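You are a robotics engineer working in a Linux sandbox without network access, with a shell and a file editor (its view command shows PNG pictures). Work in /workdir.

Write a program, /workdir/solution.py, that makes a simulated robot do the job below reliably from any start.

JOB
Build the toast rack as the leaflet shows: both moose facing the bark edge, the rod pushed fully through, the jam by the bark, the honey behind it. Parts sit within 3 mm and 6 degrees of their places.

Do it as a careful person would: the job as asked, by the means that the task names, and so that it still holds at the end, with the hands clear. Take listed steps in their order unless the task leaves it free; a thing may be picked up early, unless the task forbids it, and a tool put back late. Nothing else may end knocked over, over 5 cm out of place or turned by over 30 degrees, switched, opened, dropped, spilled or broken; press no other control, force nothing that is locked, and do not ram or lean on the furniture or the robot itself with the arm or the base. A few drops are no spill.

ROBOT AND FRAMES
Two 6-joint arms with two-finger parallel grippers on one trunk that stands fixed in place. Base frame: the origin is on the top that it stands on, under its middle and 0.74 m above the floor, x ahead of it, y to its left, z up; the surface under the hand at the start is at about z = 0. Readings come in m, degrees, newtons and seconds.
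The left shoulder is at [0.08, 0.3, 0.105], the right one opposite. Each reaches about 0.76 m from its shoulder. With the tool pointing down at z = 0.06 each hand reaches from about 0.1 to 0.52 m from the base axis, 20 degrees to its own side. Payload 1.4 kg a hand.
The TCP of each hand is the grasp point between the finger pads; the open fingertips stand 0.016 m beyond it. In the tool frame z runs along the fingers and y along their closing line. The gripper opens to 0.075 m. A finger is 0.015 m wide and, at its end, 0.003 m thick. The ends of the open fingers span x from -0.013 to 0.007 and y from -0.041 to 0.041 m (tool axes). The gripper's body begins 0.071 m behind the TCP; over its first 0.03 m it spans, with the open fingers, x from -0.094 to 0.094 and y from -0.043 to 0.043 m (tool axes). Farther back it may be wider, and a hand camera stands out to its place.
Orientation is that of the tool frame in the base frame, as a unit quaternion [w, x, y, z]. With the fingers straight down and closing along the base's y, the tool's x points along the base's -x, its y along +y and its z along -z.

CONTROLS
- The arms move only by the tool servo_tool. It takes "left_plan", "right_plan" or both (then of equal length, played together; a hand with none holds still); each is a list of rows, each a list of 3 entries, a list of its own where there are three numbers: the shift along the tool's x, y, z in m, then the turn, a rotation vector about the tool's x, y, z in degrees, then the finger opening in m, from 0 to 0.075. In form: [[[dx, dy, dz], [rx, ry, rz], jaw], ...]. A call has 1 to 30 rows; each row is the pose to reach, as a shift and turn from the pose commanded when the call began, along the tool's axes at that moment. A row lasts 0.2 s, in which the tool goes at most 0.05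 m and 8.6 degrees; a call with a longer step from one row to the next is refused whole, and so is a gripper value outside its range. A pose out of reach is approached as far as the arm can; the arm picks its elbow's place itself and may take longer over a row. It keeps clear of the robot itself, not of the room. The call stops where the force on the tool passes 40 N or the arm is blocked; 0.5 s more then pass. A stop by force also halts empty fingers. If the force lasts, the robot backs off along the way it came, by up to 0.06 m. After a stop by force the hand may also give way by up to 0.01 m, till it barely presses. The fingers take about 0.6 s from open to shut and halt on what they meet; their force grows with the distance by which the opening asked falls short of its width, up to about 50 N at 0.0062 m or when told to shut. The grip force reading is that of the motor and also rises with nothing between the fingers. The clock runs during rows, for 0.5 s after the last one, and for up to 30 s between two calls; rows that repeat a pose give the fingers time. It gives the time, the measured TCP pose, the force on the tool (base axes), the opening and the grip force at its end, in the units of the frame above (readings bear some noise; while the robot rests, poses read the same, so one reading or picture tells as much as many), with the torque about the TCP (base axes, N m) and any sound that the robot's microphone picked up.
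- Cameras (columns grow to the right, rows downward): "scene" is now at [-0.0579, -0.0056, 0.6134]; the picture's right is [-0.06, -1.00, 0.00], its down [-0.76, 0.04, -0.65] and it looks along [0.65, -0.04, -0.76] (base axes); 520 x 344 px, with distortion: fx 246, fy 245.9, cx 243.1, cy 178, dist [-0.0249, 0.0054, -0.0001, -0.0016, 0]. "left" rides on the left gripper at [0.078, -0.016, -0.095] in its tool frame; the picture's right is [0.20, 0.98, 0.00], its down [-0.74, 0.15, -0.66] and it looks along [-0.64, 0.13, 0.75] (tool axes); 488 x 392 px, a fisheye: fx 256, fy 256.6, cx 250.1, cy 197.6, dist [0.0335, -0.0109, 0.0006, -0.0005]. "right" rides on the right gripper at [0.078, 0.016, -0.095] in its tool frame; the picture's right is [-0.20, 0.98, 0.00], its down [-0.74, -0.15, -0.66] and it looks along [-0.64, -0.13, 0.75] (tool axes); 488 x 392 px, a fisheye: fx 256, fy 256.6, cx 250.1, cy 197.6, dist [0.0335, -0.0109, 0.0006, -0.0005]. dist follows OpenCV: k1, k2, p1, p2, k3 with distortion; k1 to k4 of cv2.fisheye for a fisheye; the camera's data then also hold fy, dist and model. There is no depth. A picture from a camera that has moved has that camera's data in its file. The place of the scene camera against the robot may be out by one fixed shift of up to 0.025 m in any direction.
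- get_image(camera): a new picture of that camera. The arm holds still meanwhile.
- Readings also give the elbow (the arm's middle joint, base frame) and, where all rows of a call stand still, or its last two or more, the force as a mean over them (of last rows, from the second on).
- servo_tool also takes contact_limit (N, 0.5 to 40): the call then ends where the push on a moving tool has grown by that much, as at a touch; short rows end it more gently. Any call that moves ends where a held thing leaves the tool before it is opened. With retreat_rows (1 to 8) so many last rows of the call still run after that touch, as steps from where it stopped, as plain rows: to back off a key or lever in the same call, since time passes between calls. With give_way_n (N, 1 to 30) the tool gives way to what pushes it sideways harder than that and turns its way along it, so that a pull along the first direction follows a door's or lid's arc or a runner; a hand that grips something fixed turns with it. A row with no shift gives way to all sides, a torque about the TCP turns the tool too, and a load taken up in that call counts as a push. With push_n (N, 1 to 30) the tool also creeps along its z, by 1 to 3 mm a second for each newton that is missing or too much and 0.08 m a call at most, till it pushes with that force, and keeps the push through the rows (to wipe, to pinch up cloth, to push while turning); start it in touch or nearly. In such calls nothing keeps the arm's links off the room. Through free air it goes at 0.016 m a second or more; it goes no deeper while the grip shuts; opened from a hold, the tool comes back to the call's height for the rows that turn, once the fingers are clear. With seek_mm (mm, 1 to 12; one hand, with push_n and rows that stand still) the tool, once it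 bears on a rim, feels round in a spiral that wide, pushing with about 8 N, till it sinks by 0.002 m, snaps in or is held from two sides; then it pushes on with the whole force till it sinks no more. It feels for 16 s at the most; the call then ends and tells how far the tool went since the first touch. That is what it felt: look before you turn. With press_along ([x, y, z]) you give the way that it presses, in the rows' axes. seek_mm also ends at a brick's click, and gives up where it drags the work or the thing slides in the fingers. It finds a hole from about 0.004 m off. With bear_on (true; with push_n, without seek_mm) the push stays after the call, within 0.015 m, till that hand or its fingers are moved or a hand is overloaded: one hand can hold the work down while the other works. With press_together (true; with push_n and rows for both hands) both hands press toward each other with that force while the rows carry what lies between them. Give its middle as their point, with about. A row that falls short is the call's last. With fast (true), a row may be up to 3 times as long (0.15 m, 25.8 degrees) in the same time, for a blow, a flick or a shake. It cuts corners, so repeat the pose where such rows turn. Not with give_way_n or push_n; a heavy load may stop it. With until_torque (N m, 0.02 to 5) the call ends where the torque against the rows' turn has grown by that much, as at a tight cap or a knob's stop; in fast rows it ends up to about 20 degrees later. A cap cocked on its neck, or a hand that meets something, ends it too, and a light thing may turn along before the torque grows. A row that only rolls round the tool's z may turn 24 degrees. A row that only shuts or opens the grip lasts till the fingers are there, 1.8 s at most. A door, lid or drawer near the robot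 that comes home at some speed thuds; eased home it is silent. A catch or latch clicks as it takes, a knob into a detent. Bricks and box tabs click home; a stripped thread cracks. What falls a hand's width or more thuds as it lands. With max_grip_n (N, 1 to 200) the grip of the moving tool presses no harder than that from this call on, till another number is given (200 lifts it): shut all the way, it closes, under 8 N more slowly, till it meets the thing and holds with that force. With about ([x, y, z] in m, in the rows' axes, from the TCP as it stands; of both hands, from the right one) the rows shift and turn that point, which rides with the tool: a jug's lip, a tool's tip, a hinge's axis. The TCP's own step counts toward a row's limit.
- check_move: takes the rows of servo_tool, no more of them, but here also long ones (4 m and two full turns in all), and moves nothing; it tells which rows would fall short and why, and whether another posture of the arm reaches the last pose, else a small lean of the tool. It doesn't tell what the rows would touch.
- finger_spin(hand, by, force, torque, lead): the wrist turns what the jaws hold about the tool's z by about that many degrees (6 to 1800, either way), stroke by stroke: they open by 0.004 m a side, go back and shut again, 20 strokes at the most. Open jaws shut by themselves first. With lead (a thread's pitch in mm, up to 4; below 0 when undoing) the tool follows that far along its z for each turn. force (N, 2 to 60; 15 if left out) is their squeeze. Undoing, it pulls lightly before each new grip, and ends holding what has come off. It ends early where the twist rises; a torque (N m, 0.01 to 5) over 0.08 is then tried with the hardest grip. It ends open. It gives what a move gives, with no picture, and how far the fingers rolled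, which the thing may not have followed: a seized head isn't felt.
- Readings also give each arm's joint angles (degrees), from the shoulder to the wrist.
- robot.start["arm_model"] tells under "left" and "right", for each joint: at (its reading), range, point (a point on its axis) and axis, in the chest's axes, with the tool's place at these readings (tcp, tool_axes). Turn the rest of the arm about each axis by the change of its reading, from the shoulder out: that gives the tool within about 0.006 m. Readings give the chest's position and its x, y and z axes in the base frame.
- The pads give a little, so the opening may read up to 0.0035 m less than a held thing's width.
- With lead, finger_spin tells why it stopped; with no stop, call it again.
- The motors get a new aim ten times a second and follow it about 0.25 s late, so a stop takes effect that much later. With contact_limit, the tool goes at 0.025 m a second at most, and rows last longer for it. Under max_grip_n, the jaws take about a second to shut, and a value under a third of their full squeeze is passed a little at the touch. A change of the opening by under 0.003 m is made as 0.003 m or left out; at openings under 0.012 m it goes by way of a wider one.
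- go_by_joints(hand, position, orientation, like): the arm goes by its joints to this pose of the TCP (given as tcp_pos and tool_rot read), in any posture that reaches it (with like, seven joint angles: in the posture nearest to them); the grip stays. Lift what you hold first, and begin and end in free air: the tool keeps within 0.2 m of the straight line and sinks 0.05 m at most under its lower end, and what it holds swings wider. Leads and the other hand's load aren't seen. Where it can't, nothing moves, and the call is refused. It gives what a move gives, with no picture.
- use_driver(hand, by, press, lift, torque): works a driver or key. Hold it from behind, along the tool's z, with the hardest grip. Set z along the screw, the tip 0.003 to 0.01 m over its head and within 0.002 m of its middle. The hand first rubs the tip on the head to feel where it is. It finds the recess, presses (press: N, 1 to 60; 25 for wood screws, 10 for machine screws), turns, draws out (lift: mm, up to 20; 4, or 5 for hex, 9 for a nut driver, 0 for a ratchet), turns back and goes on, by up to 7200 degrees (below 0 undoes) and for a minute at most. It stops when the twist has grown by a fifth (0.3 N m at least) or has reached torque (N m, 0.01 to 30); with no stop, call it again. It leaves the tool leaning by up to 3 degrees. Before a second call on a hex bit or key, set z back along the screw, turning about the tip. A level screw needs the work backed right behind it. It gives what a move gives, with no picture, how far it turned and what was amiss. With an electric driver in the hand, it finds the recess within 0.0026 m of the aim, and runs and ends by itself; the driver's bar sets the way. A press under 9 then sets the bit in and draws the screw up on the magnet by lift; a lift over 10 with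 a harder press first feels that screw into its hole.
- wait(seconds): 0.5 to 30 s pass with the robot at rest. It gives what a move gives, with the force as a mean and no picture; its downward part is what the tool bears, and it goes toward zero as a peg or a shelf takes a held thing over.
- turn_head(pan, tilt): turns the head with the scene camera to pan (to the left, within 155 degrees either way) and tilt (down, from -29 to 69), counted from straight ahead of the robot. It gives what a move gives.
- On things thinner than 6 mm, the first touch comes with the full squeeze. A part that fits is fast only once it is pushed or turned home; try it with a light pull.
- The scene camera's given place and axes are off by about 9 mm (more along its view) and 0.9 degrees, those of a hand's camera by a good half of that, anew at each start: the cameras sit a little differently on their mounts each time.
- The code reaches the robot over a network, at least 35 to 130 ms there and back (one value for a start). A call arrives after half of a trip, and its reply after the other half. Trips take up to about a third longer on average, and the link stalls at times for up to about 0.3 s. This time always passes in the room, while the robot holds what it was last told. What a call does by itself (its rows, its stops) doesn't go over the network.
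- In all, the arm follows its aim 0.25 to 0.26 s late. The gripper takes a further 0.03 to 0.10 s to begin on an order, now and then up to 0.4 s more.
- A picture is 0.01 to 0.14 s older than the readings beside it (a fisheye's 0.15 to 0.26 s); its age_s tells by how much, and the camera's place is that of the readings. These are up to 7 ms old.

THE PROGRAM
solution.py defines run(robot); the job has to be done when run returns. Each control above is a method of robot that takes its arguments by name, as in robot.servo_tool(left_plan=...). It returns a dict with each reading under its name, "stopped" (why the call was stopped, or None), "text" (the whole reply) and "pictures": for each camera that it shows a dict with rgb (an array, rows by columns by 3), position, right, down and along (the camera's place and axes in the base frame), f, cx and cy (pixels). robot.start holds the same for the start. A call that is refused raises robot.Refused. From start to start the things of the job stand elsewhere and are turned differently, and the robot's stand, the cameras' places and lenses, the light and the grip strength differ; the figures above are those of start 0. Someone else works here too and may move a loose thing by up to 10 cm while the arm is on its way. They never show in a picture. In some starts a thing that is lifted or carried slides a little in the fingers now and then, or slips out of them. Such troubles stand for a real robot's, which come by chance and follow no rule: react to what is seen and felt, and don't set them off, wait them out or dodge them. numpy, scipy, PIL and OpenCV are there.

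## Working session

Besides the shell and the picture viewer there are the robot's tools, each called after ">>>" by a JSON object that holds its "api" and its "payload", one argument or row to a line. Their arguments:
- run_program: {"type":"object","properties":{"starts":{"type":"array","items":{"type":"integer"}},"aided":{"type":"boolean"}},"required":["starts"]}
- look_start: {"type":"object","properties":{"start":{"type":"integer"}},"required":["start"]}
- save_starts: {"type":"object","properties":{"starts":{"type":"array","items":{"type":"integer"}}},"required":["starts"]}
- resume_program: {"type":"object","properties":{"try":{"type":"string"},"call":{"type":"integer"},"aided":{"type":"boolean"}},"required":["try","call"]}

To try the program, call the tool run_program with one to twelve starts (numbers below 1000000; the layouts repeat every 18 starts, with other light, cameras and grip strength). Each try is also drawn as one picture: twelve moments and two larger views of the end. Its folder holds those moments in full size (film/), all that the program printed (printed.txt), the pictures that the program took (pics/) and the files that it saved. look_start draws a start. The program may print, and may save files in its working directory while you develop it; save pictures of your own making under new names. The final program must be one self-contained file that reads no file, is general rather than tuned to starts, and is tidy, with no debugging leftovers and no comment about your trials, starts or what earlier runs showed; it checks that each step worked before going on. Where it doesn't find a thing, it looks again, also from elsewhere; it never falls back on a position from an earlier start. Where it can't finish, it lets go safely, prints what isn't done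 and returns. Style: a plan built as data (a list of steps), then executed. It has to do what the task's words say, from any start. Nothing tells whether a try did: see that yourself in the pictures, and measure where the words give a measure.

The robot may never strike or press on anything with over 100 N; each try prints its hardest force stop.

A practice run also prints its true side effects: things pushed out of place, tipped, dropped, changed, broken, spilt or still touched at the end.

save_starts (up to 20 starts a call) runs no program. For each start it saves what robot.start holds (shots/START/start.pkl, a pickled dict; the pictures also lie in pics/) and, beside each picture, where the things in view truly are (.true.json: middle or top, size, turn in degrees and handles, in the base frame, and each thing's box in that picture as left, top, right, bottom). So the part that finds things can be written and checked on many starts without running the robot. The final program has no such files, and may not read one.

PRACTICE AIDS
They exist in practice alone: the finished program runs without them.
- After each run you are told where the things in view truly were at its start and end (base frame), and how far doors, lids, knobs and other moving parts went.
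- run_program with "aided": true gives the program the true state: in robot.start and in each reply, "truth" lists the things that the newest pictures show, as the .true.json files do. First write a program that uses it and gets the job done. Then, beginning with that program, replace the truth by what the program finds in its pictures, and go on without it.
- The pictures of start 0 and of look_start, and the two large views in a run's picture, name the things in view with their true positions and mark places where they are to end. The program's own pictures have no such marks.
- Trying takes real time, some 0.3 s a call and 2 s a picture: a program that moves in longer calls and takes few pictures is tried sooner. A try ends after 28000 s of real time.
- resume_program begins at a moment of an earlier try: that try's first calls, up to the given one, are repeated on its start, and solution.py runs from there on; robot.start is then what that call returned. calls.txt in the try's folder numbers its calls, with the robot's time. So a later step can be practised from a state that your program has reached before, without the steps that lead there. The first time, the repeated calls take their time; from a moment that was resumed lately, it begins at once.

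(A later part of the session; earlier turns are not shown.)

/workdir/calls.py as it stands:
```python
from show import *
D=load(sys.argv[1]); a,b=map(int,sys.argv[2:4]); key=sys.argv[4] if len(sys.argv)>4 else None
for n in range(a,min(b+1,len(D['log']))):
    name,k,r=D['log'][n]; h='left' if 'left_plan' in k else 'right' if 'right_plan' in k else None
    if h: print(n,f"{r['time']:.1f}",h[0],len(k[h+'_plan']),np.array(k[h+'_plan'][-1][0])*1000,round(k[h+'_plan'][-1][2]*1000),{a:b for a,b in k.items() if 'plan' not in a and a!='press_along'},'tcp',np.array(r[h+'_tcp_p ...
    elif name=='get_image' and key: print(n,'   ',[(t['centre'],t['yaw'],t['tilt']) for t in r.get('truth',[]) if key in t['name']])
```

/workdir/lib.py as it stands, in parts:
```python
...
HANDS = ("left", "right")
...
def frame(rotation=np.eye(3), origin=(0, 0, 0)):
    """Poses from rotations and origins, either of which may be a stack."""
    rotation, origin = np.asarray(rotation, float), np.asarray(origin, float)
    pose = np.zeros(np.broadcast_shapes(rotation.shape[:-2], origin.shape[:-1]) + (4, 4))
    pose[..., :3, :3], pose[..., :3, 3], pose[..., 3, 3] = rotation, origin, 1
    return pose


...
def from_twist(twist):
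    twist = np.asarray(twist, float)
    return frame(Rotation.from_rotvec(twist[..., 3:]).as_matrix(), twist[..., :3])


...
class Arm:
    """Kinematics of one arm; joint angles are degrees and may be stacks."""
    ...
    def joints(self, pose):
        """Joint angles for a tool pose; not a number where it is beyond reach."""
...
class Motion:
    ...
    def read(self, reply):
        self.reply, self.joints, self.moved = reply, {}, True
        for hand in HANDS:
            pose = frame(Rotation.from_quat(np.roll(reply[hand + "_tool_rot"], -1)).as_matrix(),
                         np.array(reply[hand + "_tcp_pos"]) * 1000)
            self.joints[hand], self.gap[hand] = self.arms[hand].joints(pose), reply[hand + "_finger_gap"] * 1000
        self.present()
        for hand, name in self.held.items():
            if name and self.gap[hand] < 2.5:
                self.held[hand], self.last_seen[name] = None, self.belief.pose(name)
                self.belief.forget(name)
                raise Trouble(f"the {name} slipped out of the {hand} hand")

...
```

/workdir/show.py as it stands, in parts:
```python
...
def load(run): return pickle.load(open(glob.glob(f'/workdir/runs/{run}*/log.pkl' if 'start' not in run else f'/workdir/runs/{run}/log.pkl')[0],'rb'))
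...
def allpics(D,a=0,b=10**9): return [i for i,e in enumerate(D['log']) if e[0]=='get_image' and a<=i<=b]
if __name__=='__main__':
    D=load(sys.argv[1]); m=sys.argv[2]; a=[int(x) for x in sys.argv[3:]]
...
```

>>> {"api": "run_program", "payload": {
  "starts": [19,20,22,23,24,25,26,27],
  "aided": true
}}

```text
start 19: the program ran to its end; ended at 540 s after 281 calls; force stops 0; side effects: toast tall3 is still touched; picture: runs/015_start19/film.png
truly, at the start (base frame, m): slotted maple block middle [0.275, 0.168, 0.017], turned -97.0 degrees; moose end panel middle [0.283, 0.498, 0.064], turned -90.0 degrees; small fir divider middle [0.271, -0.069, 0.058], turned -96.0 degrees; medium fir divider middle [0.356, -0.078, 0.068], turned -96.0 degrees; tall fir divider middle [0.375, 0.382, 0.078], turned -90.0 degrees; medium fir divider middle [0.344, -0.193, 0.068], turned -96.0 degrees; small fir divider middle [0.259, -0.184, 0.058], turned -96.0 degrees; moose end panel middle [0.29, 0.382, 0.065], turned -90.0 degrees; brass tie rod middle [0.166, -0.116, 0.027], turned -96.0 degrees; mini jam jar middle [0.222, 0.419, 0.035], turned 60.0 degrees; mini honey jar middle [0.434, 0.419, 0.029], turned -171.0 degrees; moose parts board middle [0.285, 0.44, 0.013], turned -90.0 degrees; fir parts board middle [0.26, -0.126, 0.014], turned -96.0 degrees; cracker pack middle [0.23, -0.487, 0.011], turned -88.0 degrees; brown pizza box left lid wing middle [0.333, -0.612, 0.002], turned to 0.0 degrees (shut 90.0, open 0.0); marshmallow pack middle [0.13, -0.503, 0.012], turned -94.0 degrees
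truly, at the end (base frame, m): slotted maple block middle [0.275, 0.168, 0.017], turned -97.0 degrees; moose end panel middle [0.283, 0.498, 0.064], turned -90.0 degrees; small fir divider middle [0.265, 0.081, 0.066], turned -7.0 degrees; medium fir divider middle [0.268, 0.107, 0.076], turned -7.0 degrees; tall fir divider middle [0.268, 0.136, 0.101], turned 173.0 degrees; medium fir divider middle [0.275, 0.159, 0.076], turned -7.0 degrees; small fir divider middle [0.278, 0.184, 0.066], turned -7.0 degrees; moose end panel middle [0.282, 0.21, 0.073], turned -7.0 degrees; brass tie rod middle [0.166, -0.116, 0.027], turned -96.0 degrees; mini jam jar middle [0.222, 0.419, 0.035], turned 60.0 degrees; mini honey jar middle [0.434, 0.419, 0.029], turned -171.0 degrees; cracker pack middle [0.23, -0.487, 0.011], turned -88.0 degrees; leaflet middle [0.553, 0.153, 0.133], turned -89.0 degrees; fir parts board middle [0.26, -0.126, 0.014], turned -96.0 degrees; marshmallow pack middle [0.13, -0.503, 0.012], turned -94.0 degrees; moose parts board middle [0.285, 0.44, 0.013], turned -90.0 degrees
truly, parts that move: brown pizza box left lid wing turns from 90 (shut) to 0 (open) degrees: 0 at the start, 0 to 0 on the way, 0 at the end; brown pizza box left back ear turns from 90 (shut) to 0 (open) degrees: 0 at the start, 0 to 0 on the way, 0 at the end
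280 the tall fir did not go in
cpu 154 calls 282

start 20: the simulator could not run this start; take another

start 22: the program did not end by itself; ended at 374 s after 243 calls; force stops 0; side effects: toast tall3 is still touched; picture: runs/015_start22/film.png
truly, at the start (base frame, m): slotted maple block middle [0.319, 0.118, 0.017], turned -91.0 degrees; moose end panel middle [0.339, 0.452, 0.065], turned -95.0 degrees; small fir divider middle [0.353, -0.112, 0.058], turned -83.0 degrees; medium fir divider middle [0.437, -0.102, 0.068], turned -83.0 degrees; tall fir divider middle [0.413, 0.329, 0.078], turned -95.0 degrees; medium fir divider middle [0.452, -0.217, 0.068], turned -83.0 degrees; small fir divider middle [0.367, -0.227, 0.058], turned -83.0 degrees; moose end panel middle [0.329, 0.337, 0.065], turned -95.0 degrees; brass tie rod middle [0.261, -0.182, 0.027], turned -83.0 degrees; mini jam jar middle [0.226, 0.493, 0.035], turned 1.0 degrees; mini honey jar middle [0.193, 0.157, 0.025], turned 156.0 degrees; moose parts board middle [0.329, 0.395, 0.013], turned -95.0 degrees; fir parts board middle [0.355, -0.17, 0.014], turned -83.0 degrees; cracker pack middle [0.28, -0.537, 0.011], turned -88.0 degrees; brown pizza box left lid wing middle [0.383, -0.662, 0.002], turned to 0.0 degrees (shut 90.0, open 0.0); brown pizza box left back ear middle [0.276, -0.652, 0.002], turned to 0.0 degrees (shut 90.0, open 0.0)
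truly, at the end (base frame, m): slotted maple block middle [0.319, 0.118, 0.017], turned -91.0 degrees; moose end panel middle [0.339, 0.452, 0.065], turned -95.0 degrees; small fir divider middle [0.32, 0.134, 0.066], turned -1.0 degrees; medium fir divider middle [0.319, 0.056, 0.076], turned -1.0 degrees; tall fir divider middle [0.318, 0.082, 0.103], turned 179.0 degrees; medium fir divider middle [0.32, 0.108, 0.076], turned 178.0 degrees; small fir divider middle [0.318, 0.03, 0.066], turned -1.0 degrees; moose end panel middle [0.321, 0.16, 0.073], turned -2.0 degrees; brass tie rod middle [0.261, -0.182, 0.027], turned -83.0 degrees; mini honey jar middle [0.193, 0.157, 0.025], turned 156.0 degrees; cracker pack middle [0.28, -0.537, 0.011], turned -88.0 degrees; fir parts board middle [0.355, -0.17, 0.014], turned -83.0 degrees; leaflet middle [0.617, 0.091, 0.133], turned -89.0 degrees; marshmallow pack middle [0.18, -0.553, 0.012], turned -94.0 degrees; moose parts board middle [0.329, 0.395, 0.013], turned -95.0 degrees; milk chocolate middle [0.095, -0.555, 0.008], turned -87.0 degrees
truly, parts that move: brown pizza box left lid wing turns from 90 (shut) to 0 (open) degrees: 0 at the start, 0 to 0 on the way, 0 at the end; brown pizza box left back ear turns from 90 (shut) to 0 (open) degrees: 0 at the start, 0 to 0 on the way, 0 at the end

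start 23: the simulator could not run this start; take another

start 24: the program ran to its end; ended at 592 s after 353 calls; force stops 0; side effects: none; picture: runs/015_start24/film.png
truly, at the start (base frame, m): slotted maple block middle [0.315, 0.105, 0.017], turned -90.0 degrees; moose end panel middle [0.339, 0.451, 0.065], turned -89.0 degrees; small fir divider middle [0.328, -0.118, 0.058], turned -87.0 degrees; medium fir divider middle [0.413, -0.113, 0.068], turned -87.0 degrees; tall fir divider middle [0.426, 0.337, 0.078], turned -89.0 degrees; medium fir divider middle [0.42, -0.229, 0.068], turned -87.0 degrees; small fir divider middle [0.335, -0.234, 0.058], turned -87.0 degrees; moose end panel middle [0.341, 0.335, 0.065], turned -89.0 degrees; brass tie rod middle [0.233, -0.182, 0.027], turned -86.0 degrees; mini jam jar middle [0.181, 0.319, 0.025], turned 135.0 degrees; mini honey jar middle [0.463, 0.194, 0.025], turned -103.0 degrees; fir parts board middle [0.327, -0.176, 0.014], turned -87.0 degrees; moose parts board middle [0.335, 0.393, 0.013], turned -89.0 degrees; leaflet middle [0.609, 0.071, 0.133], turned -88.0 degrees; cracker pack middle [0.28, -0.537, 0.011], turned -88.0 degrees; marshmallow pack middle [0.18, -0.553, 0.012], turned -94.0 degrees
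truly, at the end (base frame, m): slotted maple block middle [0.315, 0.105, 0.017], turned -90.0 degrees; moose end panel middle [0.316, 0.147, 0.073], turned 0.0 degrees; small fir divider middle [0.317, 0.018, 0.066], turned 0.0 degrees; medium fir divider middle [0.317, 0.044, 0.076], turned 0.0 degrees; tall fir divider middle [0.316, 0.07, 0.086], turned -180.0 degrees; medium fir divider middle [0.316, 0.096, 0.076], turned -180.0 degrees; small fir divider middle [0.316, 0.121, 0.066], turned 180.0 degrees; moose end panel middle [0.317, -0.008, 0.073], turned 0.0 degrees; brass tie rod middle [0.316, 0.064, 0.044], turned -90.0 degrees; mini jam jar middle [0.201, 0.227, 0.022], turned 150.0 degrees; mini honey jar middle [0.463, 0.194, 0.025], turned -103.0 degrees; moose parts board middle [0.335, 0.393, 0.013], turned -89.0 degrees; cracker pack middle [0.28, -0.537, 0.011], turned -88.0 degrees; marshmallow pack middle [0.18, -0.553, 0.012], turned -94.0 degrees; fir parts board middle [0.327, -0.176, 0.014], turned -87.0 degrees; milk chocolate middle [0.095, -0.555, 0.008], turned -87.0 degrees
truly, parts that move: brown pizza box left lid wing turns from 90 (shut) to 0 (open) degrees: 0 at the start, 0 to 0 on the way, 0 at the end; brown pizza box left back ear turns from 90 (shut) to 0 (open) degrees: 0 at the start, 0 to 0 on the way, 0 at the end; brown pizza box left side turns from 90 (shut) to 0 (open) degrees: 0 at the start, 0 to 0 on the way, 0 at the end
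352 the jam slipped out of the left hand
cpu 164 calls 354

start 25: the simulator could not run this start; take another

start 26: the simulator could not run this start; take another

start 27: the simulator could not run this start; take another
```

```bash
cd /workdir; free -m; ls runs | tail -9; for s in 20 22 23; do ls runs/015_start$s 2>/dev/null | tr '\n' ' '; tail -3 runs/015_start$s/printed.txt 2>/dev/null; tail -1 runs/015_start$s/calls.txt 2>/dev/null; done; dmesg 2>/dev/null | tail -5; cat /sys/fs/cgroup/memory.events /sys/fs/cgroup/memory.peak /sys/fs/cgroup/memory.max 2>/dev/null; df -h /workdir | tail -1; du -sh runs
```

```text
               total        used        free      shared  buff/cache   available
Mem:            3984         360        3483          13         361        3624
Swap:              0           0           0
014_start3
015_start19
015_start20
015_start22
015_start23
015_start24
015_start25
015_start26
015_start27
cp_slot0_106.pkl cp_slot1_126.pkl cp_survey_86.pkl pics printed.txt solution.py calls.txt cp_slot0_108.pkl cp_slot1_137.pkl cp_slot2_193.pkl cp_slot4_223.pkl cp_slot5_164.pkl cp_survey_85.pkl film film.png pics printed.txt solution.py 243 374.1 s wait
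cp_slot0_109.pkl cp_slot1_139.pkl cp_slot2_188.pkl cp_slot3_243.pkl cp_slot4_217.pkl cp_slot5_159.pkl cp_survey_85.pkl pics printed.txt solution.py /dev/vda        252G  2.5G   79G   4% /
1020M	runs
```

```bash
cd /workdir; python show.py 015_start19 notes 85 | grep -v -E "before|# at|way in" | cut -c1-150; python show.py 015_start24 notes 85 | grep -E "STOP|sought|push|rod|jam" | cut -c1-150
```

```text
86 # plan second moose 1.0 [('left', array([ 0.,  0., 49.]), 5, 'block')]
102 # hover 1 [-0.5 -0.   0.1  0.3  0.2  0.1]
103 # STOP stopped in row 11 (left hand): the force on the tool changed by as much as was asked; the commanded pose now lies on the row's line, as far
103 # down False [-0.4  0.1 -0.3 -0.2 -0.1  0.2] [-1.8, -0.1, 0.2]
107 # placed second moose ['second moose'] [-0.  -0.4 -0.  -0.3  0.2 -0.2]
107 # plan second small fir 0.56 [('left', array([ 0.,  0., 70.]), 30, 'block')]
125 # hover 1 [-1.8  1.8  1.5  0.2  0.3  0.2]
128 # hover 1 [ 0.4  0.3 -0.2  0.  -0.2  0.1]
129 # down True [-0.5 -0.1 -0.8 -0.  -0.  -0. ] [0.3, -0.4, 5.1]
133 # placed second small fir ['second small fir'] [ 0.2 -0.2  0.  -0.3  0.3 -0.2]
133 # plan first small fir 1.0 [('left', array([ 0.,  0., 46.]), 25, 'block')]
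148 # hover 1 [-0.1  0.6 -0.2  0.   0.2  0.2]
151 # hover 1 [ 0.3  0.5  0.4  0.2 -0.1  0.3]
154 # hover 1 [ 0.7  0.2  0.9  0.2 -0.2  0.3]
157 # hover 1 [-0.1  0.7 -0.7  0.3 -0.1 -0.2]
158 # down True [-1.  -0.3 -0.6 -0.3  0.  -0. ] [-1.0, 0.9, 4.3]
162 # placed first small fir ['first small fir'] [-0.1  0.   0.3  0.2  0.1  0.4]
162 # plan second medium fir 1.0 [('left', array([ 0.,  0., 88.]), 45, 'block')]
177 # hover 1 [-0.8  1.6  0.2  0.3  0.2  0.2]
180 # hover 1 [ 0.4  0.6 -0.1  0.3  0.1  0.2]
183 # hover 1 [ 0.9 -0.9  0.3 -0.3 -0.2  0.1]
186 # hover 1 [-0.1 -1.4 -0.1 -0.2 -0.1  0. ]
187 # down True [-1.4  1.1 -0.5 -0.1  0.   0.2] [-0.5, 0.5, 4.2]
191 # placed second medium fir ['second medium fir'] [ 0.2  0.1  0.4 -0.1  0.2  0. ]
191 # plan first medium fir 1.0 [('left', array([ 0.,  0., 64.]), 25, 'block')]
206 # hover 1 [-1.6  0.8 -0.5  0.4  0.1  0.1]
209 # hover 1 [ 0.7 -0.9  0.4 -0.2 -0.2  0. ]
212 # hover 1 [ 0.2 -0.6  0.6 -0.1 -0.1  0. ]
215 # hover 1 [ 0.   0.3  0.1 -0.1 -0.1  0. ]
216 # down True [-0.7 -0.  -1.  -0.2 -0.2 -0.1] [-0.3, 1.1, 1.0]
220 # placed first medium fir ['first medium fir'] [ 0.1  0.3  0.1 -0.1  0.1  0.2]
220 # plan tall fir 1.0 [('left', array([ 0.,  0., 88.]), 25, 'block')]
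235 # hover 1 [ 1.5 -1.5 -0.3  0.  -0.3 -0.1]
238 # hover 1 [ 0.2 -1.3  0.1 -0.2 -0.  -0.2]
241 # hover 1 [-0.9  0.3  0.6  0.   0.4 -0.3]
244 # hover 1 [-1.   0.7  0.5  0.1  0.3  0. ]
245 # STOP stopped in row 6 (left hand): the force on the tool changed by as much as was asked; the commanded pose now lies on the row's line, as far 
245 # down False [ 2.4 -0.3 12.7  0.3 -0.2  0.3] [-0.6, 0.6, -0.2]
246 # sought [ 1.1  3.2 11.8 -1.2  1.3  0.2]
247 # second opinion False
250 # hover 1 [ 1.3  0.8  0.6  0.  -0.3 -0. ]
253 # hover 1 [ 0.2  1.   0.1  0.1 -0.2 -0. ]
256 # hover 1 [ 0.1 -0.7 -0.6 -0.3  0.1  0.1]
259 # hover 1 [-0.3 -0.1  0.2  0.2  0.2  0.2]
260 # STOP stopped in row 7 (left hand): the force on the tool changed by as much as was asked; the commanded pose now lies on the row's line, as far 
260 # down False [-0.1  1.7 11.8  0.3  0.2 -0.5] [-0.2, 0.8, 0.3]
261 # sought [ 0.2  5.9 11.5 -0.4  3.6  0.2]
262 # second opinion False
265 # hover 1 [ 0.8  1.3  0.4  0.1 -0.3  0.1]
268 # hover 1 [ 0.2 -0.2  0.  -0.1 -0.1  0.2]
269 # STOP stopped in row 7 (left hand): the force on the tool changed by as much as was asked; the commanded pose now lies on the row's line, as far 
269 # down False [ 0.1  0.1 10.5  0.5  0.2 -0.2] [-0.1, 0.4, 0.7]
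270 # sought [-2.8  2.5  9.5 -0.3  1.2 -0.5]
271 # second opinion False
274 # hover 1 [-1.4  2.9  1.   0.3  0.   0.1]
277 # hover 1 [-0.2 -0.3  1.3  0.3 -0.   0.1]
278 # STOP stopped in row 6 (left hand): the force on the tool changed by as much as was asked; the commanded pose now lies on the row's line, as far 
278 # down False [ 3.2 -0.9 13.  -0.1 -0.1 -0.5] [-0.2, -0.6, 1.1]
279 # sought [-1.9 -0.1  7.9  1.8 -0.6 -0.1]
280 # second opinion False
280 # the tall fir did not go in
268 # round rod 1.0 right [ 235.9 -267.7   35.7   12.4  -11.5   92.4] [ 314.6 -210.1   52.1   12.   -11.6   89.5]
273 # before ['rod']
276 # at ['rod'] [-1.3  0.6 -0.3 -0.   0.3  0.3]
284 # own ['rod']
290 # helper ['block', 'rod']
293 # rod ['block', 'rod'] [ 0.7  0.4 -0.3 -0.1 -0.1 -0.3]
297 # rod 20 True [-1.1 -1.3 -0.2  0.1 -0.1  0.1] [-0.9, -0.2, -2.0] []
300 # rod 50 True [ 0.5  0.1 -0.1  0.1 -0.4  0.2] [-0.8, -0.3, -1.3] []
303 # rod 82 True [ 0.1  0.2 -0.8  0.   0.   0. ] [-0.5, -1.7, 0.3] ['block']
306 # rod 115 True [ 0.9 -0.6 -0.7  0.1  0.2 -0.1] [-1.1, -0.6, -1.1] ['block']
310 # left ['block', 'rod'] [  0.2  -0.1 -59.2  -0.    0.1   0. ]
310 # round rod 0.99 right [ 314.5 -115.3   56.9   23.7  -23.3   87.6] [314.3 -48.1  56.8  23.7 -23.3  87.8]
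318 # push 0.0 [-0.3  1.3 -2.5]
323 # pushed ['block', 'rod'] [-1.2  0.7 -7.1  0.1  0.2  0. ]
326 # pushed ['rod'] [-0.7  1.  -6.9  0.2  0.6  0. ]
333 # push 6.28 [0.4 1.5 4.1]
338 # pushed ['rod'] [-0.7  0.4 -0.7  0.1  0.1  0. ]
341 # pushed ['rod'] [-0.2  1.4 -0.2 -0.4 -0.1 -0. ]
341 # round jam 0.8 left [178.8 321.3  45.2   0.1   0.6 -40. ] [285.  203.3  65.2   0.1   0.2  40.1]
346 # before ['jam']
349 # at ['jam'] [-0.5 -0.2 -0.1  0.1 -0.5 -0.2]
352 # STOP stopped in row 7 (left hand): the held thing left the tool; the commanded pose is now the measured one []
352 # the jam slipped out of the left hand
```

```bash
cd /workdir; python show.py 015_start19 list 222 246 | grep -E "tall|block|#" | cut -c1-130; python calls.py 015_start19 222 262 "tall" | sed 's/\["[a-z]* joints allow.*//' | cut -c1-200; python - <<'E'
from show import *
D=load('015_start19'); print(D['log'][246][2]['text'][-500:])
E
python show.py 015_start19 pics 225 228 232 235 244 250
```

```text
224 p224 l tall fir ok 72 0.77 m2 [-0.5 -1.7 -1.5 -0.4  0.  -0. ]
224 p224 l block NO 0 0.00 m0 [0. 0. 0. 0. 0. 0.]
224 # before ['tall fir']
227 p227 l tall fir ok 88 0.71 m1 [ 0.9  0.1  0.1  0.1 -0.1 -0.2]
227 p227 l block NO 0 0.00 m0 [0. 0. 0. 0. 0. 0.]
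227 # at ['tall fir'] [ 0.6  1.5  1.4 -0.3  0.4 -0.2]
232 p232 l block ok 103 0.99 m1 [-0.4 -0.3  0.6 -0.1  0.  -0.1]
232 p232 l tall fir ok 78 0.88 m1 [ 0.9  0.4 -0.8  0.2 -0.1 -0.1]
232 # way in ['block', 'tall fir']
235 p235 l block ok 105 0.91 m3 [ 0.4  0.8 -0.1  0.  -0.   0.2]
235 # hover 1 [ 1.5 -1.5 -0.3  0.  -0.3 -0.1]
238 p238 l block ok 110 0.89 m3 [-0.3 -1.   0.  -0.1  0.  -0.1]
238 # hover 1 [ 0.2 -1.3  0.1 -0.2 -0.  -0.2]
241 p241 l block ok 97 0.93 m0 [-0.1 -0.2  0.2 -0.   0.  -0. ]
241 # hover 1 [-0.9  0.3  0.6  0.   0.4 -0.3]
244 p244 l block ok 97 0.94 m1 [-0.1  0.4  0.2  0.1 -0.   0. ]
244 # hover 1 [-1.   0.7  0.5  0.1  0.3  0. ]
245 # STOP stopped in row 6 (left hand): the force on the tool changed by as much as was asked; the commanded pose now lies on the
245 # down False [ 2.4 -0.3 12.7  0.3 -0.2  0.3] [-0.6, 0.6, -0.2]
246 # sought [ 1.1  3.2 11.8 -1.2  1.3  0.2]
222 337.2 l 2 [0 0 0] 32 {} tcp [373.1 387.5 180.5] F [-0.6, 0.3, 0.6] gap 0.0322 0.0  
224     [([0.375, 0.382, 0.078], -90.0, 0)]
225 343.9 l 9 [29.3  1.9 54.3] 32 {} tcp [374.3 385.5 117.9] F [-1.2, 0.6, -0.5] gap 0.0322 0.1  
227     [([0.375, 0.382, 0.078], -90.0, 0)]
228 347.2 l 2 [0 0 0] 0 {} tcp [374.8 385.1 118. ] F [-1.2, -0.1, -0.1] gap 0.0053 54.7  
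229 349.4 l 7 [-10.1  -1.3 -19.5] 0 {} tcp [375.3 385.5 139.7] F [-1.8, -0.3, -2.2] gap 0.0053 55.2  
230 354.1 l 18 [ 218.7  105.  -150.1] 0 {} tcp [270.  120.5 166.9] F [1.1, -0.9, 1.2] gap 0.0053 54.9  
232     [([0.271, 0.131, 0.123], 173.0, 0)]
233 357.7 l 5 [ 9.7  2.  16. ] 0 {} tcp [268.9 124.2 147.7] F [-0.4, -1.5, 0.9] gap 0.0053 54.4  
235     [([0.27, 0.135, 0.104], 173.0, 0)]
236 360.8 l 3 [-1.  -1.7  0.1] 0 {} tcp [269.1 122.5 148.2] F [-0.3, 0.8, -1.4] gap 0.0053 55.4  
238     [([0.271, 0.134, 0.105], 173.0, 0)]
239 363.9 l 3 [-0.  -0.9  0.1] 0 {} tcp [269.4 121.3 148.9] F [0.0, 0.2, -0.5] gap 0.0053 54.6  
241     [([0.272, 0.133, 0.105], 173.0, 1)]
242 367.1 l 3 [0.5 0.3 0.6] 0 {} tcp [269.6 121.1 148.6] F [-0.2, 0.3, -0.2] gap 0.0053 55.0  
244     [([0.272, 0.132, 0.105], 173.0, 1)]
245 370.9 l 11 [10.4  0.9 17.7] 0 {'contact_limit': 8} tcp [268.1 122.7 143. ] F [-0.6, 0.6, -0.2] gap 0.0053 55.2 stopped in row 6 (left hand): the force on the tool changed by as much as was asked; 
246 388.3 l 2 [0 0 0] 0 {'push_n': 6, 'seek_mm': 5} tcp [266.  116.6 142.3] F [1.7, 0.2, 6.4] gap 0.0053 55.5  
247 390.1 l 4 [-4. -0. -7.] 0 {} tcp [262.5 114.8 146.4] F [-0.6, 1.4, -1.0] gap 0.0053 54.7  
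248 391.9 l 4 [-7.   7.7  1.5] 0 {} tcp [268.8 121.6 148.5] F [-0.6, 0.2, -1.4] gap 0.0053 54.9  
250     [([0.269, 0.133, 0.106], 173.0, 2)]
251 394.9 l 3 [-0.4  0.8  0.8] 0 {} tcp [269.8 121.5 148.1] F [0.3, -0.6, 0.5] gap 0.0053 55.2  
253     [([0.27, 0.132, 0.105], 173.0, 2)]
254 398.0 l 3 [ 0.1  0.9 -0. ] 0 {} tcp [268.8 121.8 147.6] F [0.0, -0.2, 0.2] gap 0.0053 55.3  
256     [([0.27, 0.134, 0.104], 173.0, 2)]
257 401.1 l 3 [-0.5 -0.2 -0.4] 0 {} tcp [269.8 122.7 148.2] F [-0.1, 0.1, -0.2] gap 0.0053 55.2  
259     [([0.27, 0.133, 0.105], 173.0, 2)]
260 404.9 l 11 [ 9.9 -0.1 17.7] 0 {'contact_limit': 8} tcp [270.3 120.9 142.1] F [-0.2, 0.8, 0.3] gap 0.0053 54.8 stopped in row 7 (left hand): the force on the tool changed by as much as was asked; t
261 422.3 l 2 [0 0 0] 0 {'push_n': 6, 'seek_mm': 5} tcp [263.5 115.6 142.3] F [1.9, 0.0, 4.4] gap 0.0053 54.9  
262 453.7 l 4 [-4.2 -0.1 -6.8] 0 {} tcp [253.3 118.7 144. ] F [-0.5, 0.6, 0.0] gap 0.0053 55.0  
0.4, -0.2, -0.6]
right_mean force: [-0.01, 0.03, 0.0]
right_torque: [0.02, 0.0, -0.03]
right_finger_gap: 0.0298
right_finger_force: 0.1
right_joint angles: [-18.8, -17.3, 0.0, 93.5, 78.0, 90.8, 1.6]
right_elbow: [0.005, -0.2811, 0.357]
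left joints allow a turn about the tool's z of: [170.0, -80.0]
the left tool went since the first touch: [-0.0001, -0.0038, -0.0004]
chest position: [-0.0, -0.0001, 0.105]
chest axes: [[1.0, 0.0, 0.0], [0.0, 1.0, 0.0], [0.0, 0.0, 1.0]]
head pan, tilt: [12.0, 64.6]Traceback (most recent call last):
  File "/workdir/show.py", line 31, in <module>
    elif m=='pics': c=min(len(a),2 if len(a)<=4 else 3); sheet([image(D,n,{1:2.5,2:1.7,3:1.2}[c]) for n in a],c)
                                                                ~~~~~^^^^^^^^^^^^^^^^^^^^^^^^^^^^
  File "/workdir/show.py", line 11, in image
    p=list(D['log'][n][2]['pictures'].values())[0]; im=(255*(p['rgb'][:,:,::-1]/255.)**0.7).astype(np.uint8); im=cv2.resize(im,None,fx=s,fy=s,interpolation=cv2.INTER_CUBIC)
      ~~~~~~~~~~~~~~~~~~~~~~~~~~~~~~~~~~~~~~~~~^^^
IndexError: list index out of range
```

View /workdir/v/a.png

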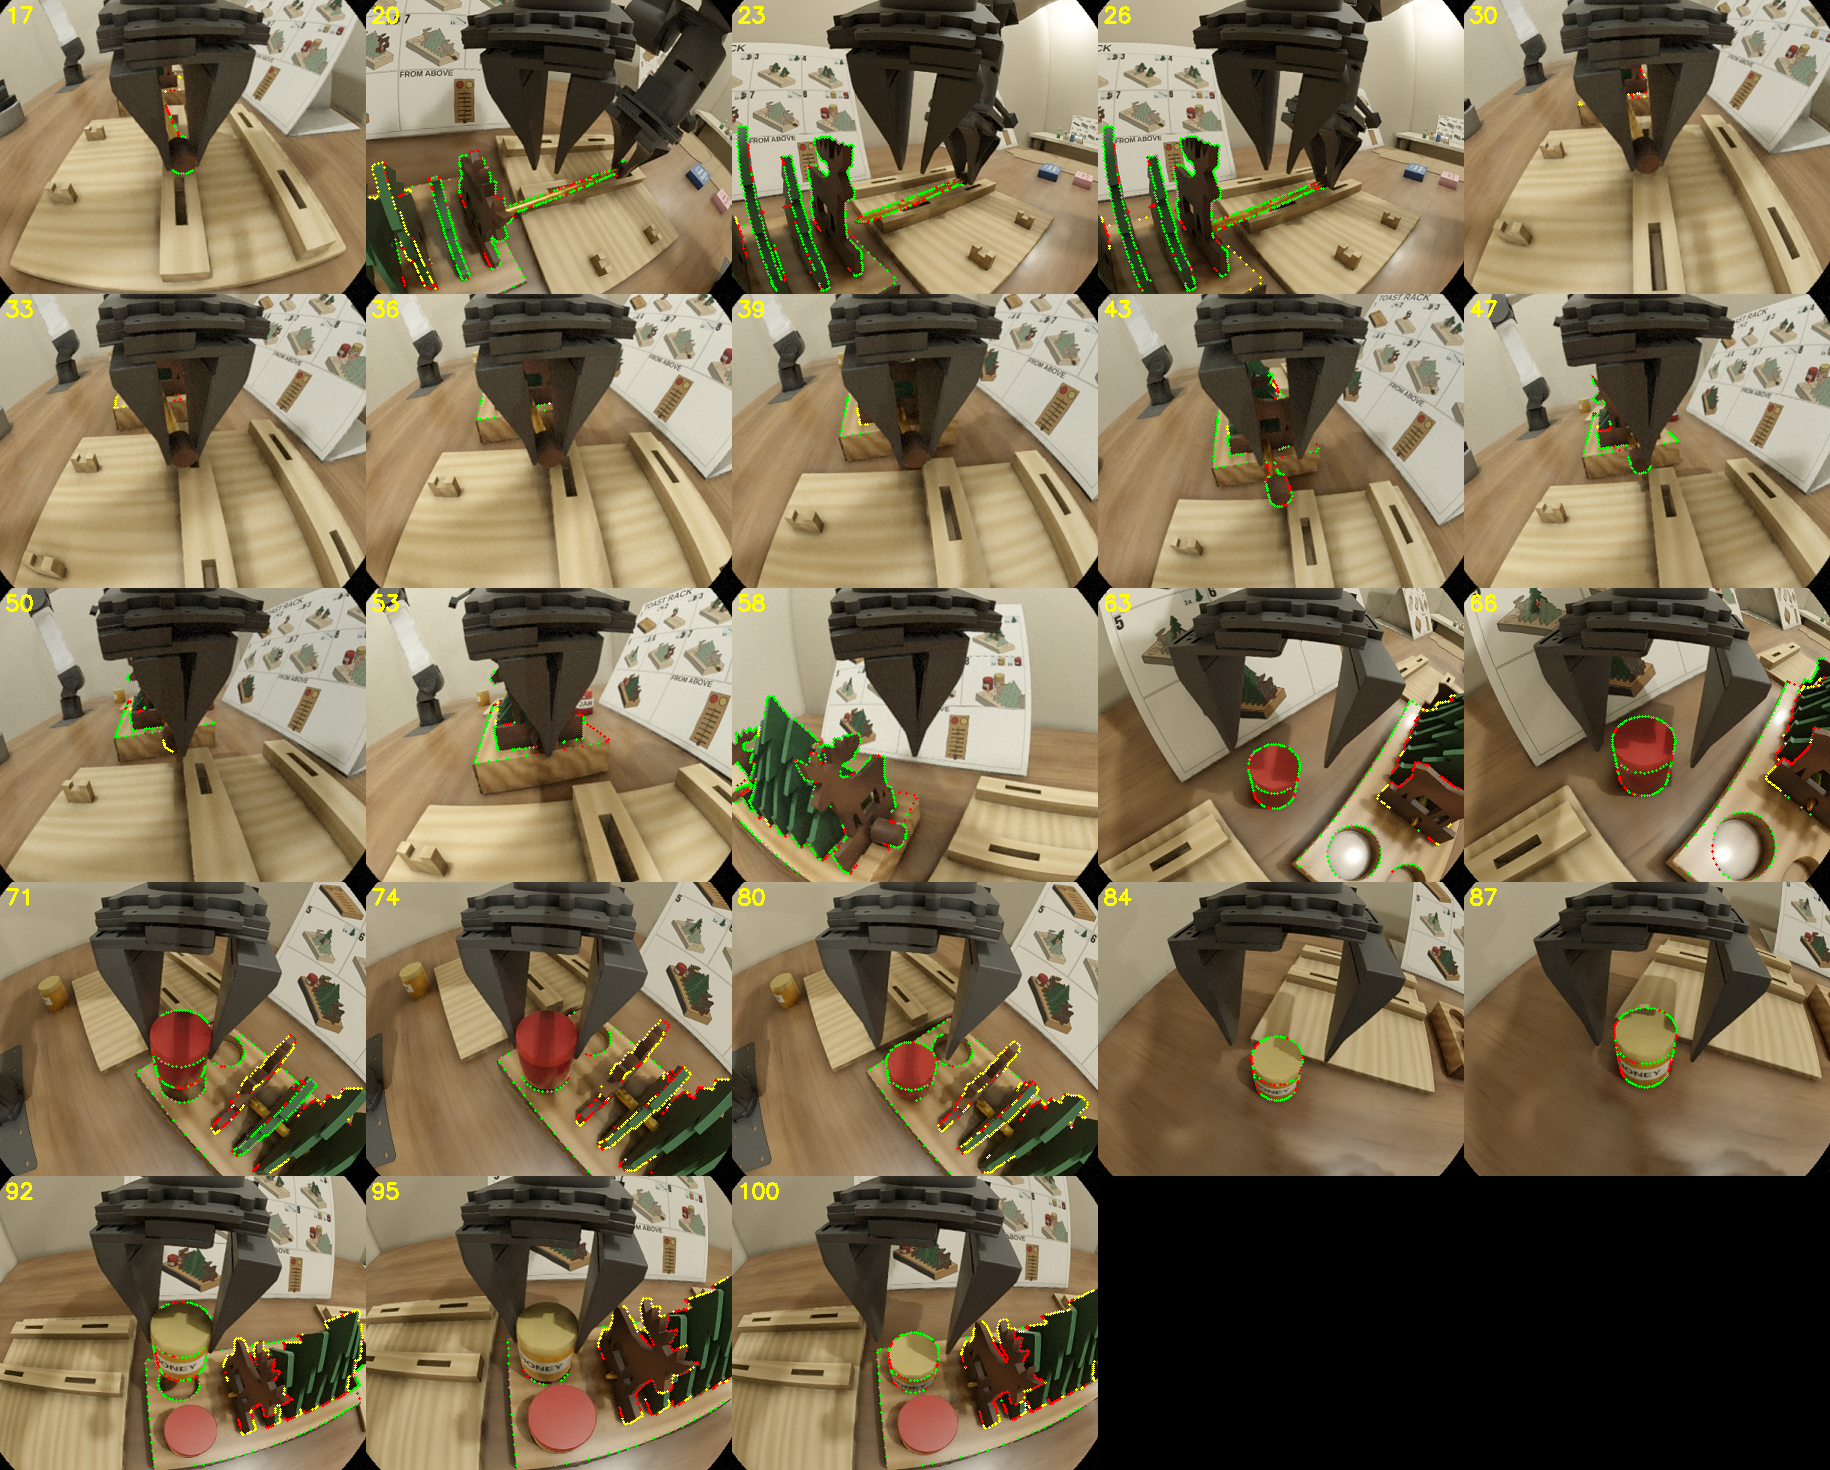

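```bash
cd /workdir; cat > lag.py <<'E'
from show import *
from lib import *
import matplotlib; matplotlib.use('Agg'); import matplotlib.pyplot as plt
P=lambda r,h: frame(Rotation.from_quat(np.roll(r[h+'_tool_rot'],-1)).as_matrix(),np.array(r[h+'_tcp_pos'])*1000)
def chain(D,h):
    st=D['log'][0][2]; arm=Arm(st,h); C=P(st,h); out=[]; q0=arm.joints(C)
    for n,(name,k,r) in enumerate(D['log']):
        rows=k.get(h+'_plan')
        if rows:
            path=np.array([C]+[C@from_twist(np.r_[np.array(x[0])*1000,np.radians(x[1])]) for x in rows])
            if r['stopped'] or 'push_n' in k: break
            C=path[-1]; qc=arm.joints(path); q=arm.joints(P(r,h))
            nxt=D['log'][n+1] if n+1<len(D['log']) else None
            qs=arm.joints(P(nxt[2],h)) if nxt and nxt[0]=='wait' else q
            out.append((n,qc,q0,q,qs)); q0=qs
    return arm,out
if __name__=='__main__':
    runs=sys.argv[1:]; fig,ax=plt.subplots(2*len(runs),6,figsize=(18,4.4*len(runs)))
    for i,run in enumerate(runs):
        D=load(run)
        for j,h in enumerate(HANDS):
            arm,out=chain(D,h)
            for a in range(6):
                x=[np.arcsinh((o[1][-1,a]-o[1][max(0,len(o[1])-5),a])*3) for o in out]; y=[o[1][-1,a]-o[4][a] for o in out]
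                ax[2*i+j,a].scatter(x,y,c=[o[0] for o in out],s=14); ax[2*i+j,a].set_title(f'{run} {h} j{a}',fontsize=8); ax[2*i+j,a].grid()
    plt.tight_layout(); plt.savefig('v/a.png',dpi=80)
E
python -c "import matplotlib" && python lag.py 015_start24 012_start14; python - <<'E'
from show import *
for r in ('015_start24','012_start14','015_start19'):
    s=load(r)['log'][0][2]; print(s['left_tcp_pos'],s['left_tool_rot'],s['right_tcp_pos'],s['right_tool_rot'])
E
```

```text
[0.3887, 0.2199, 0.1313] [0.002, 0.001, 1.0, -0.002] [0.3986, -0.2978, 0.1307] [0.001, 0.001, 1.0, 0.002]
[0.3975, 0.298, 0.1295] [-0.002, -0.002, 1.0, -0.002] [0.4001, -0.2979, 0.1301] [0.003, 0.001, 1.0, 0.002]
[0.1943, 0.5234, 0.1134] [-0.002, 0.004, 1.0, 0.003] [0.3982, -0.2978, 0.1309] [0.001, 0.001, 1.0, 0.001]Traceback (most recent call last):
  File "<string>", line 1, in <module>
    import matplotlib
ModuleNotFoundError: No module named 'matplotlib'
```

View /workdir/v/a.png

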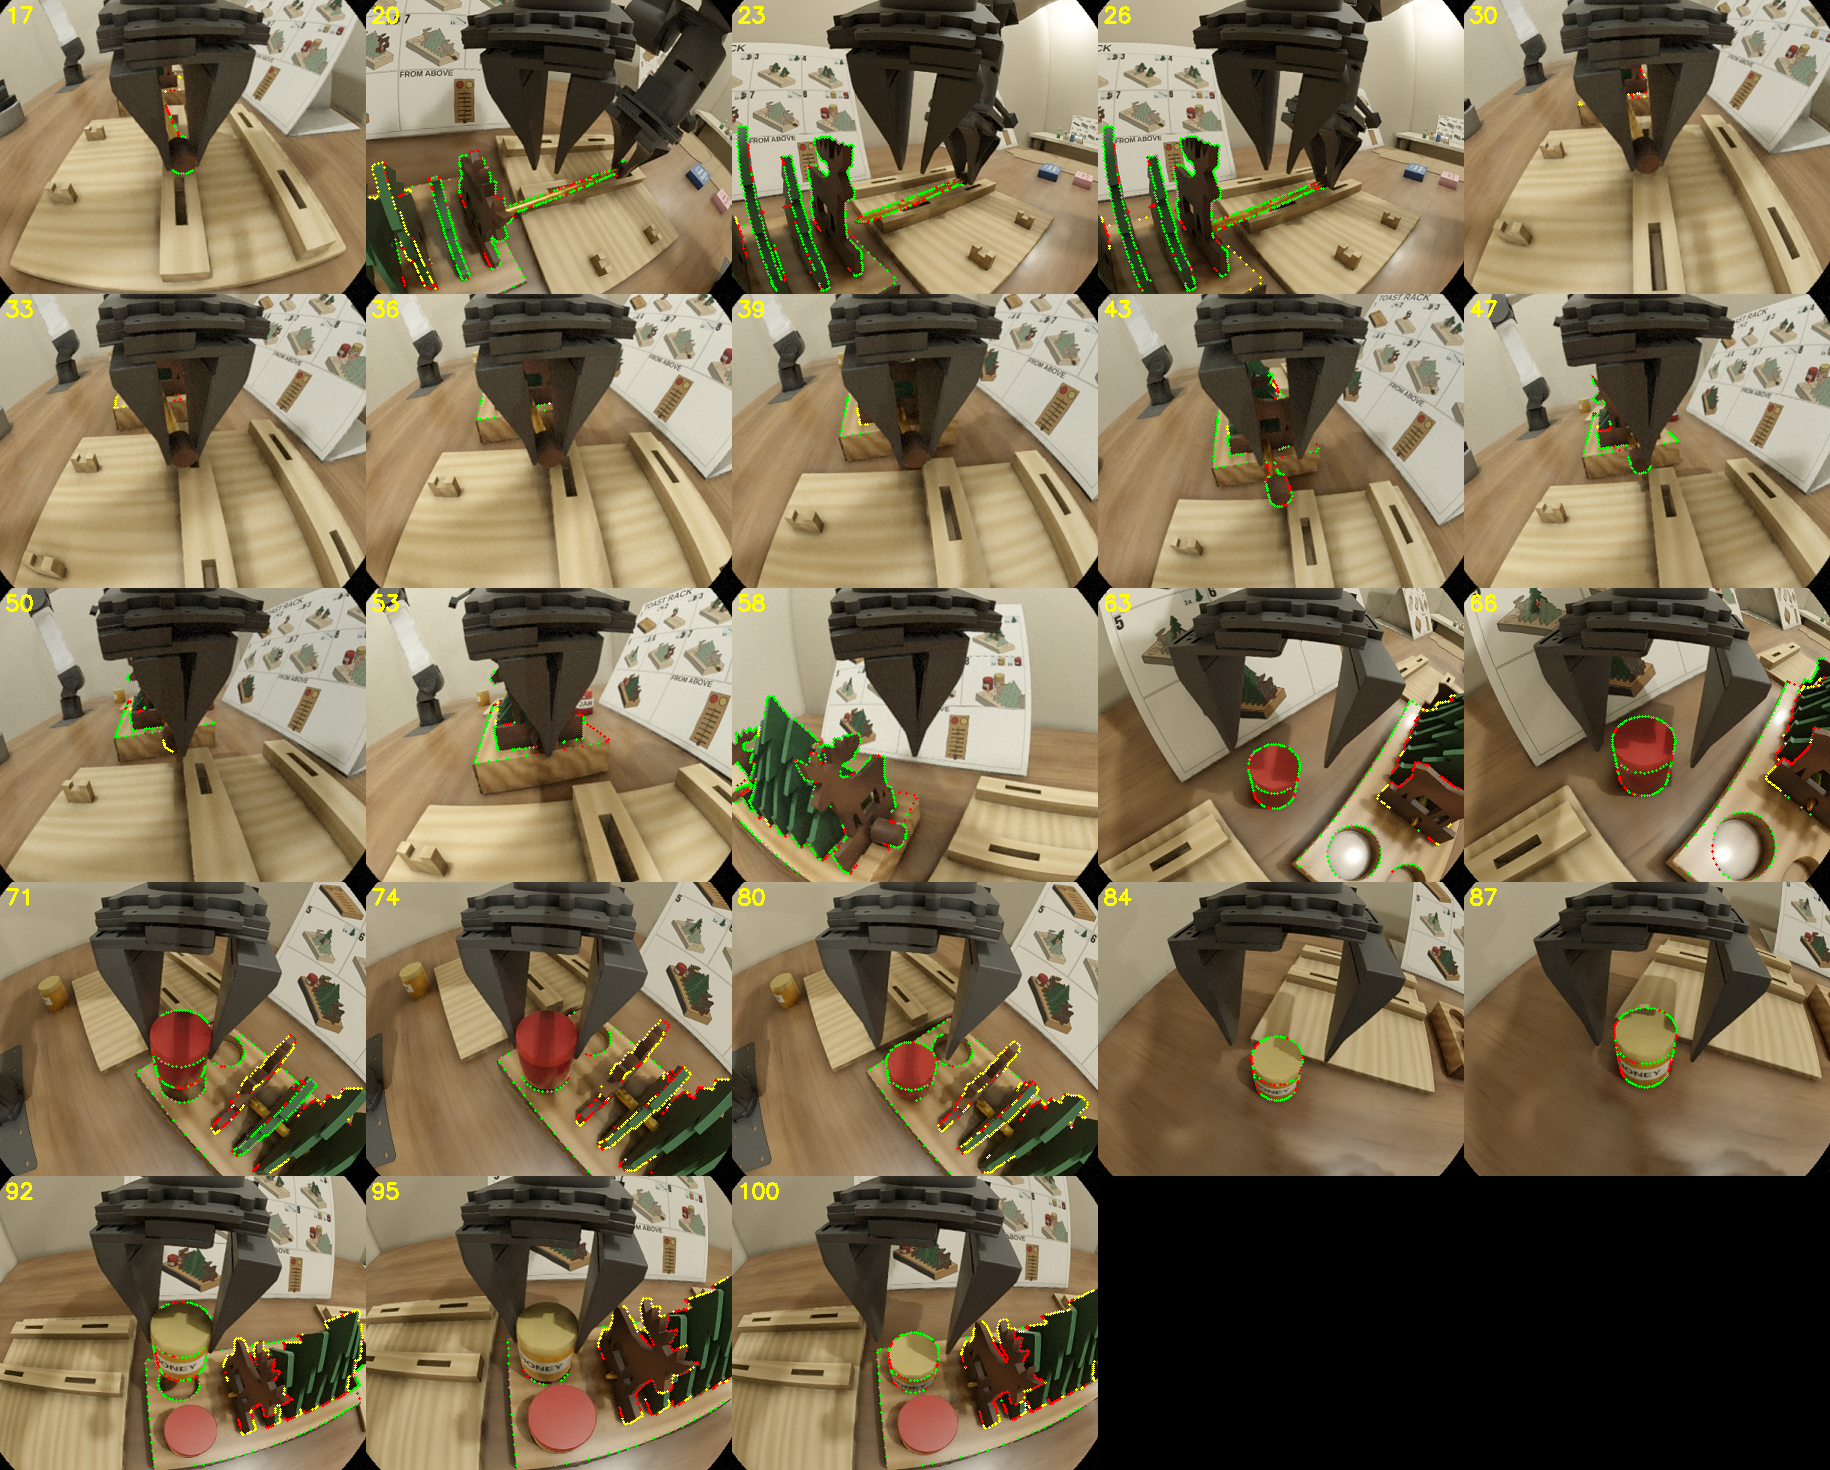

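```bash
cd /workdir; sed -i '/^import matplotlib/d; /^if __name__/,$d' lag.py; cat > lag2.py <<'E'
from lag import *
np.set_printoptions(precision=2,suppress=True,linewidth=200)
for run in sys.argv[1:]:
    D=load(run)
    for h in HANDS:
        arm,out=chain(D,h)
        print(run,h,len(out))
        if len(out)<25: continue
        for n,qc,q0,q,qs in out[-22:]:
            print(n,'dq',np.clip(qc[-1]-qc[0],-9,9),'last',np.clip(qc[-1]-qc[max(0,len(qc)-4)],-9,9),'err',qc[-1]-qs,'settle',qs-q)
        break
E
python lag2.py 015_start24
```

```text
015_start24 left 89
240 dq [ 4.86 -3.65 -9.    9.    1.66  4.96] last [ 1.45 -0.7  -3.    4.35  0.48  1.5 ] err [ 0.22  0.16 -0.37  0.45  0.37  0.26] settle [0. 0. 0. 0. 0. 0.]
243 dq [-9.    4.33 -3.09  9.   -9.   -9.  ] last [-9.    1.02 -0.76  1.54 -9.   -9.  ] err [-0.05  0.22 -0.19  0.24 -0.17 -0.33] settle [0. 0. 0. 0. 0. 0.]
244 dq [0. 0. 0. 0. 0. 0.] last [0. 0. 0. 0. 0. 0.] err [-0.15 -0.14  0.19 -0.03 -0.29 -0.08] settle [ 0.02 -0.03  0.05 -0.03 -0.    0.02]
247 dq [-0.16  0.81  9.   -9.   -0.21 -0.04] last [-0.04  0.64  3.81 -4.37 -0.06 -0.01] err [ 0.08 -0.21  0.38 -0.45 -0.02  0.26] settle [-0.01 -0.05  0.03  0.02  0.   -0.01]
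250 dq [0. 0. 0. 0. 0. 0.] last [0. 0. 0. 0. 0. 0.] err [ 0.08 -0.19  0.22 -0.31 -0.02  0.27] settle [0. 0. 0. 0. 0. 0.]
251 dq [-0.   -0.54 -4.44  5.01 -0.   -0.  ] last [-0.   -0.17 -1.82  2.   -0.   -0.  ] err [ 0.02 -0.42  0.23 -0.05 -0.02  0.2 ] settle [0. 0. 0. 0. 0. 0.]
252 dq [ 9.    9.   -9.   -2.24  9.    9.  ] last [ 5.54  3.09 -1.79  8.91  9.    8.44] err [ 0.22 -0.16  0.24 -0.07  0.4   0.48] settle [ 0.    0.15 -0.2   0.21 -0.02  0.02]
255 dq [ 0.33 -0.88  5.25 -4.75  0.43  0.31] last [ 0.22 -0.54  3.44 -3.15  0.29  0.21] err [ 0.07 -0.1  -0.08 -0.06  0.19  0.14] settle [-0.01 -0.02  0.03 -0.01 -0.   -0.01]
258 dq [-0.12 -0.06 -0.19 -0.12 -0.17 -0.3 ] last [-0.12 -0.06 -0.19 -0.12 -0.17 -0.3 ] err [-0.02 -0.22  0.28 -0.26  0.03 -0.2 ] settle [ 0.03 -0.06  0.11 -0.1   0.11  0.13]
261 dq [-0.12 -0.1   0.37 -0.21 -0.12 -0.31] last [-0.12 -0.1   0.37 -0.21 -0.12 -0.31] err [-0.   -0.27  0.23 -0.21 -0.02 -0.16] settle [-0.01 -0.02  0.03 -0.01 -0.   -0.01]
264 dq [-0.03 -0.04  4.46 -4.51  0.01  0.09] last [ 0.    0.04  0.93 -0.97  0.    0.  ] err [ 0.02 -0.08  0.17 -0.08 -0.18  0.27] settle [0. 0. 0. 0. 0. 0.]
265 dq [0. 0. 0. 0. 0. 0.] last [0. 0. 0. 0. 0. 0.] err [-0.15 -0.09 -0.03 -0.   -0.28  0.1 ] settle [0. 0. 0. 0. 0. 0.]
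266 dq [-0.05  1.51 -9.    9.   -0.01 -0.05] last [-0.01  0.89 -5.29  4.45 -0.   -0.01] err [-0.07  0.17 -0.32  0.36 -0.29  0.19] settle [ 0.01  0.14 -0.26  0.13  0.    0.01]
269 dq [-9.  -9.   9.  -1.5 -9.  -9. ] last [-9.   -9.    6.06 -0.32 -2.69 -9.  ] err [-0.33 -0.37  0.26  0.08 -0.34 -0.19] settle [0. 0. 0. 0. 0. 0.]
285 dq [ 9.  9. -9. -9. -9.  9.] last [ 6.79  4.56 -2.2  -2.22 -1.72  1.16] err [ 0.   -0.01  0.06 -0.11 -0.06 -0.17] settle [ 0.    0.   -0.03  0.02  0.    0.  ]
288 dq [ 9. -9.  9. -9.  9.  9.] last [ 7.14 -7.72  9.   -9.    9.    5.34] err [ 0.17  0.04 -0.41  0.35  0.15  0.3 ] settle [ 0.01 -0.01  0.03 -0.02  0.01  0.01]
294 dq [-9.   -9.   -7.59  9.   -5.2  -9.  ] last [-9.   -1.96  3.9   6.38 -2.88 -5.61] err [-0.2  -0.34  0.18  0.27 -0.3  -0.12] settle [0. 0. 0. 0. 0. 0.]
343 dq [ 9.   -9.    9.   -6.52 -0.1  -9.  ] last [ 4.   -1.74  7.84 -1.22 -0.04 -7.04] err [ 0.2  -0.13  0.04  0.01 -0.   -0.19] settle [0. 0. 0. 0. 0. 0.]
344 dq [0. 0. 0. 0. 0. 0.] last [0. 0. 0. 0. 0. 0.] err [ 0.02 -0.43  0.16 -0.07  0.05 -0.13] settle [0. 0. 0. 0. 0. 0.]
347 dq [ 0.    1.72  7.35 -9.    0.47 -0.16] last [ 0.    1.06  3.59 -4.8   0.23 -0.08] err [ 0.32 -0.25  0.29 -0.17  0.41  0.01] settle [ 0.   -0.03  0.01  0.01  0.    0.  ]
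350 dq [0. 0. 0. 0. 0. 0.] last [0. 0. 0. 0. 0. 0.] err [ 0.08  0.1   0.11 -0.15  0.11  0.03] settle [0. 0. 0. 0. 0. 0.]
351 dq [ 0.06 -1.04 -4.52  5.59 -0.    0.06] last [ 0.02 -0.35 -1.84  2.19 -0.    0.02] err [-0.06 -0.06 -0.14  0.43  0.03 -0.  ] settle [0. 0. 0. 0. 0. 0.]
```

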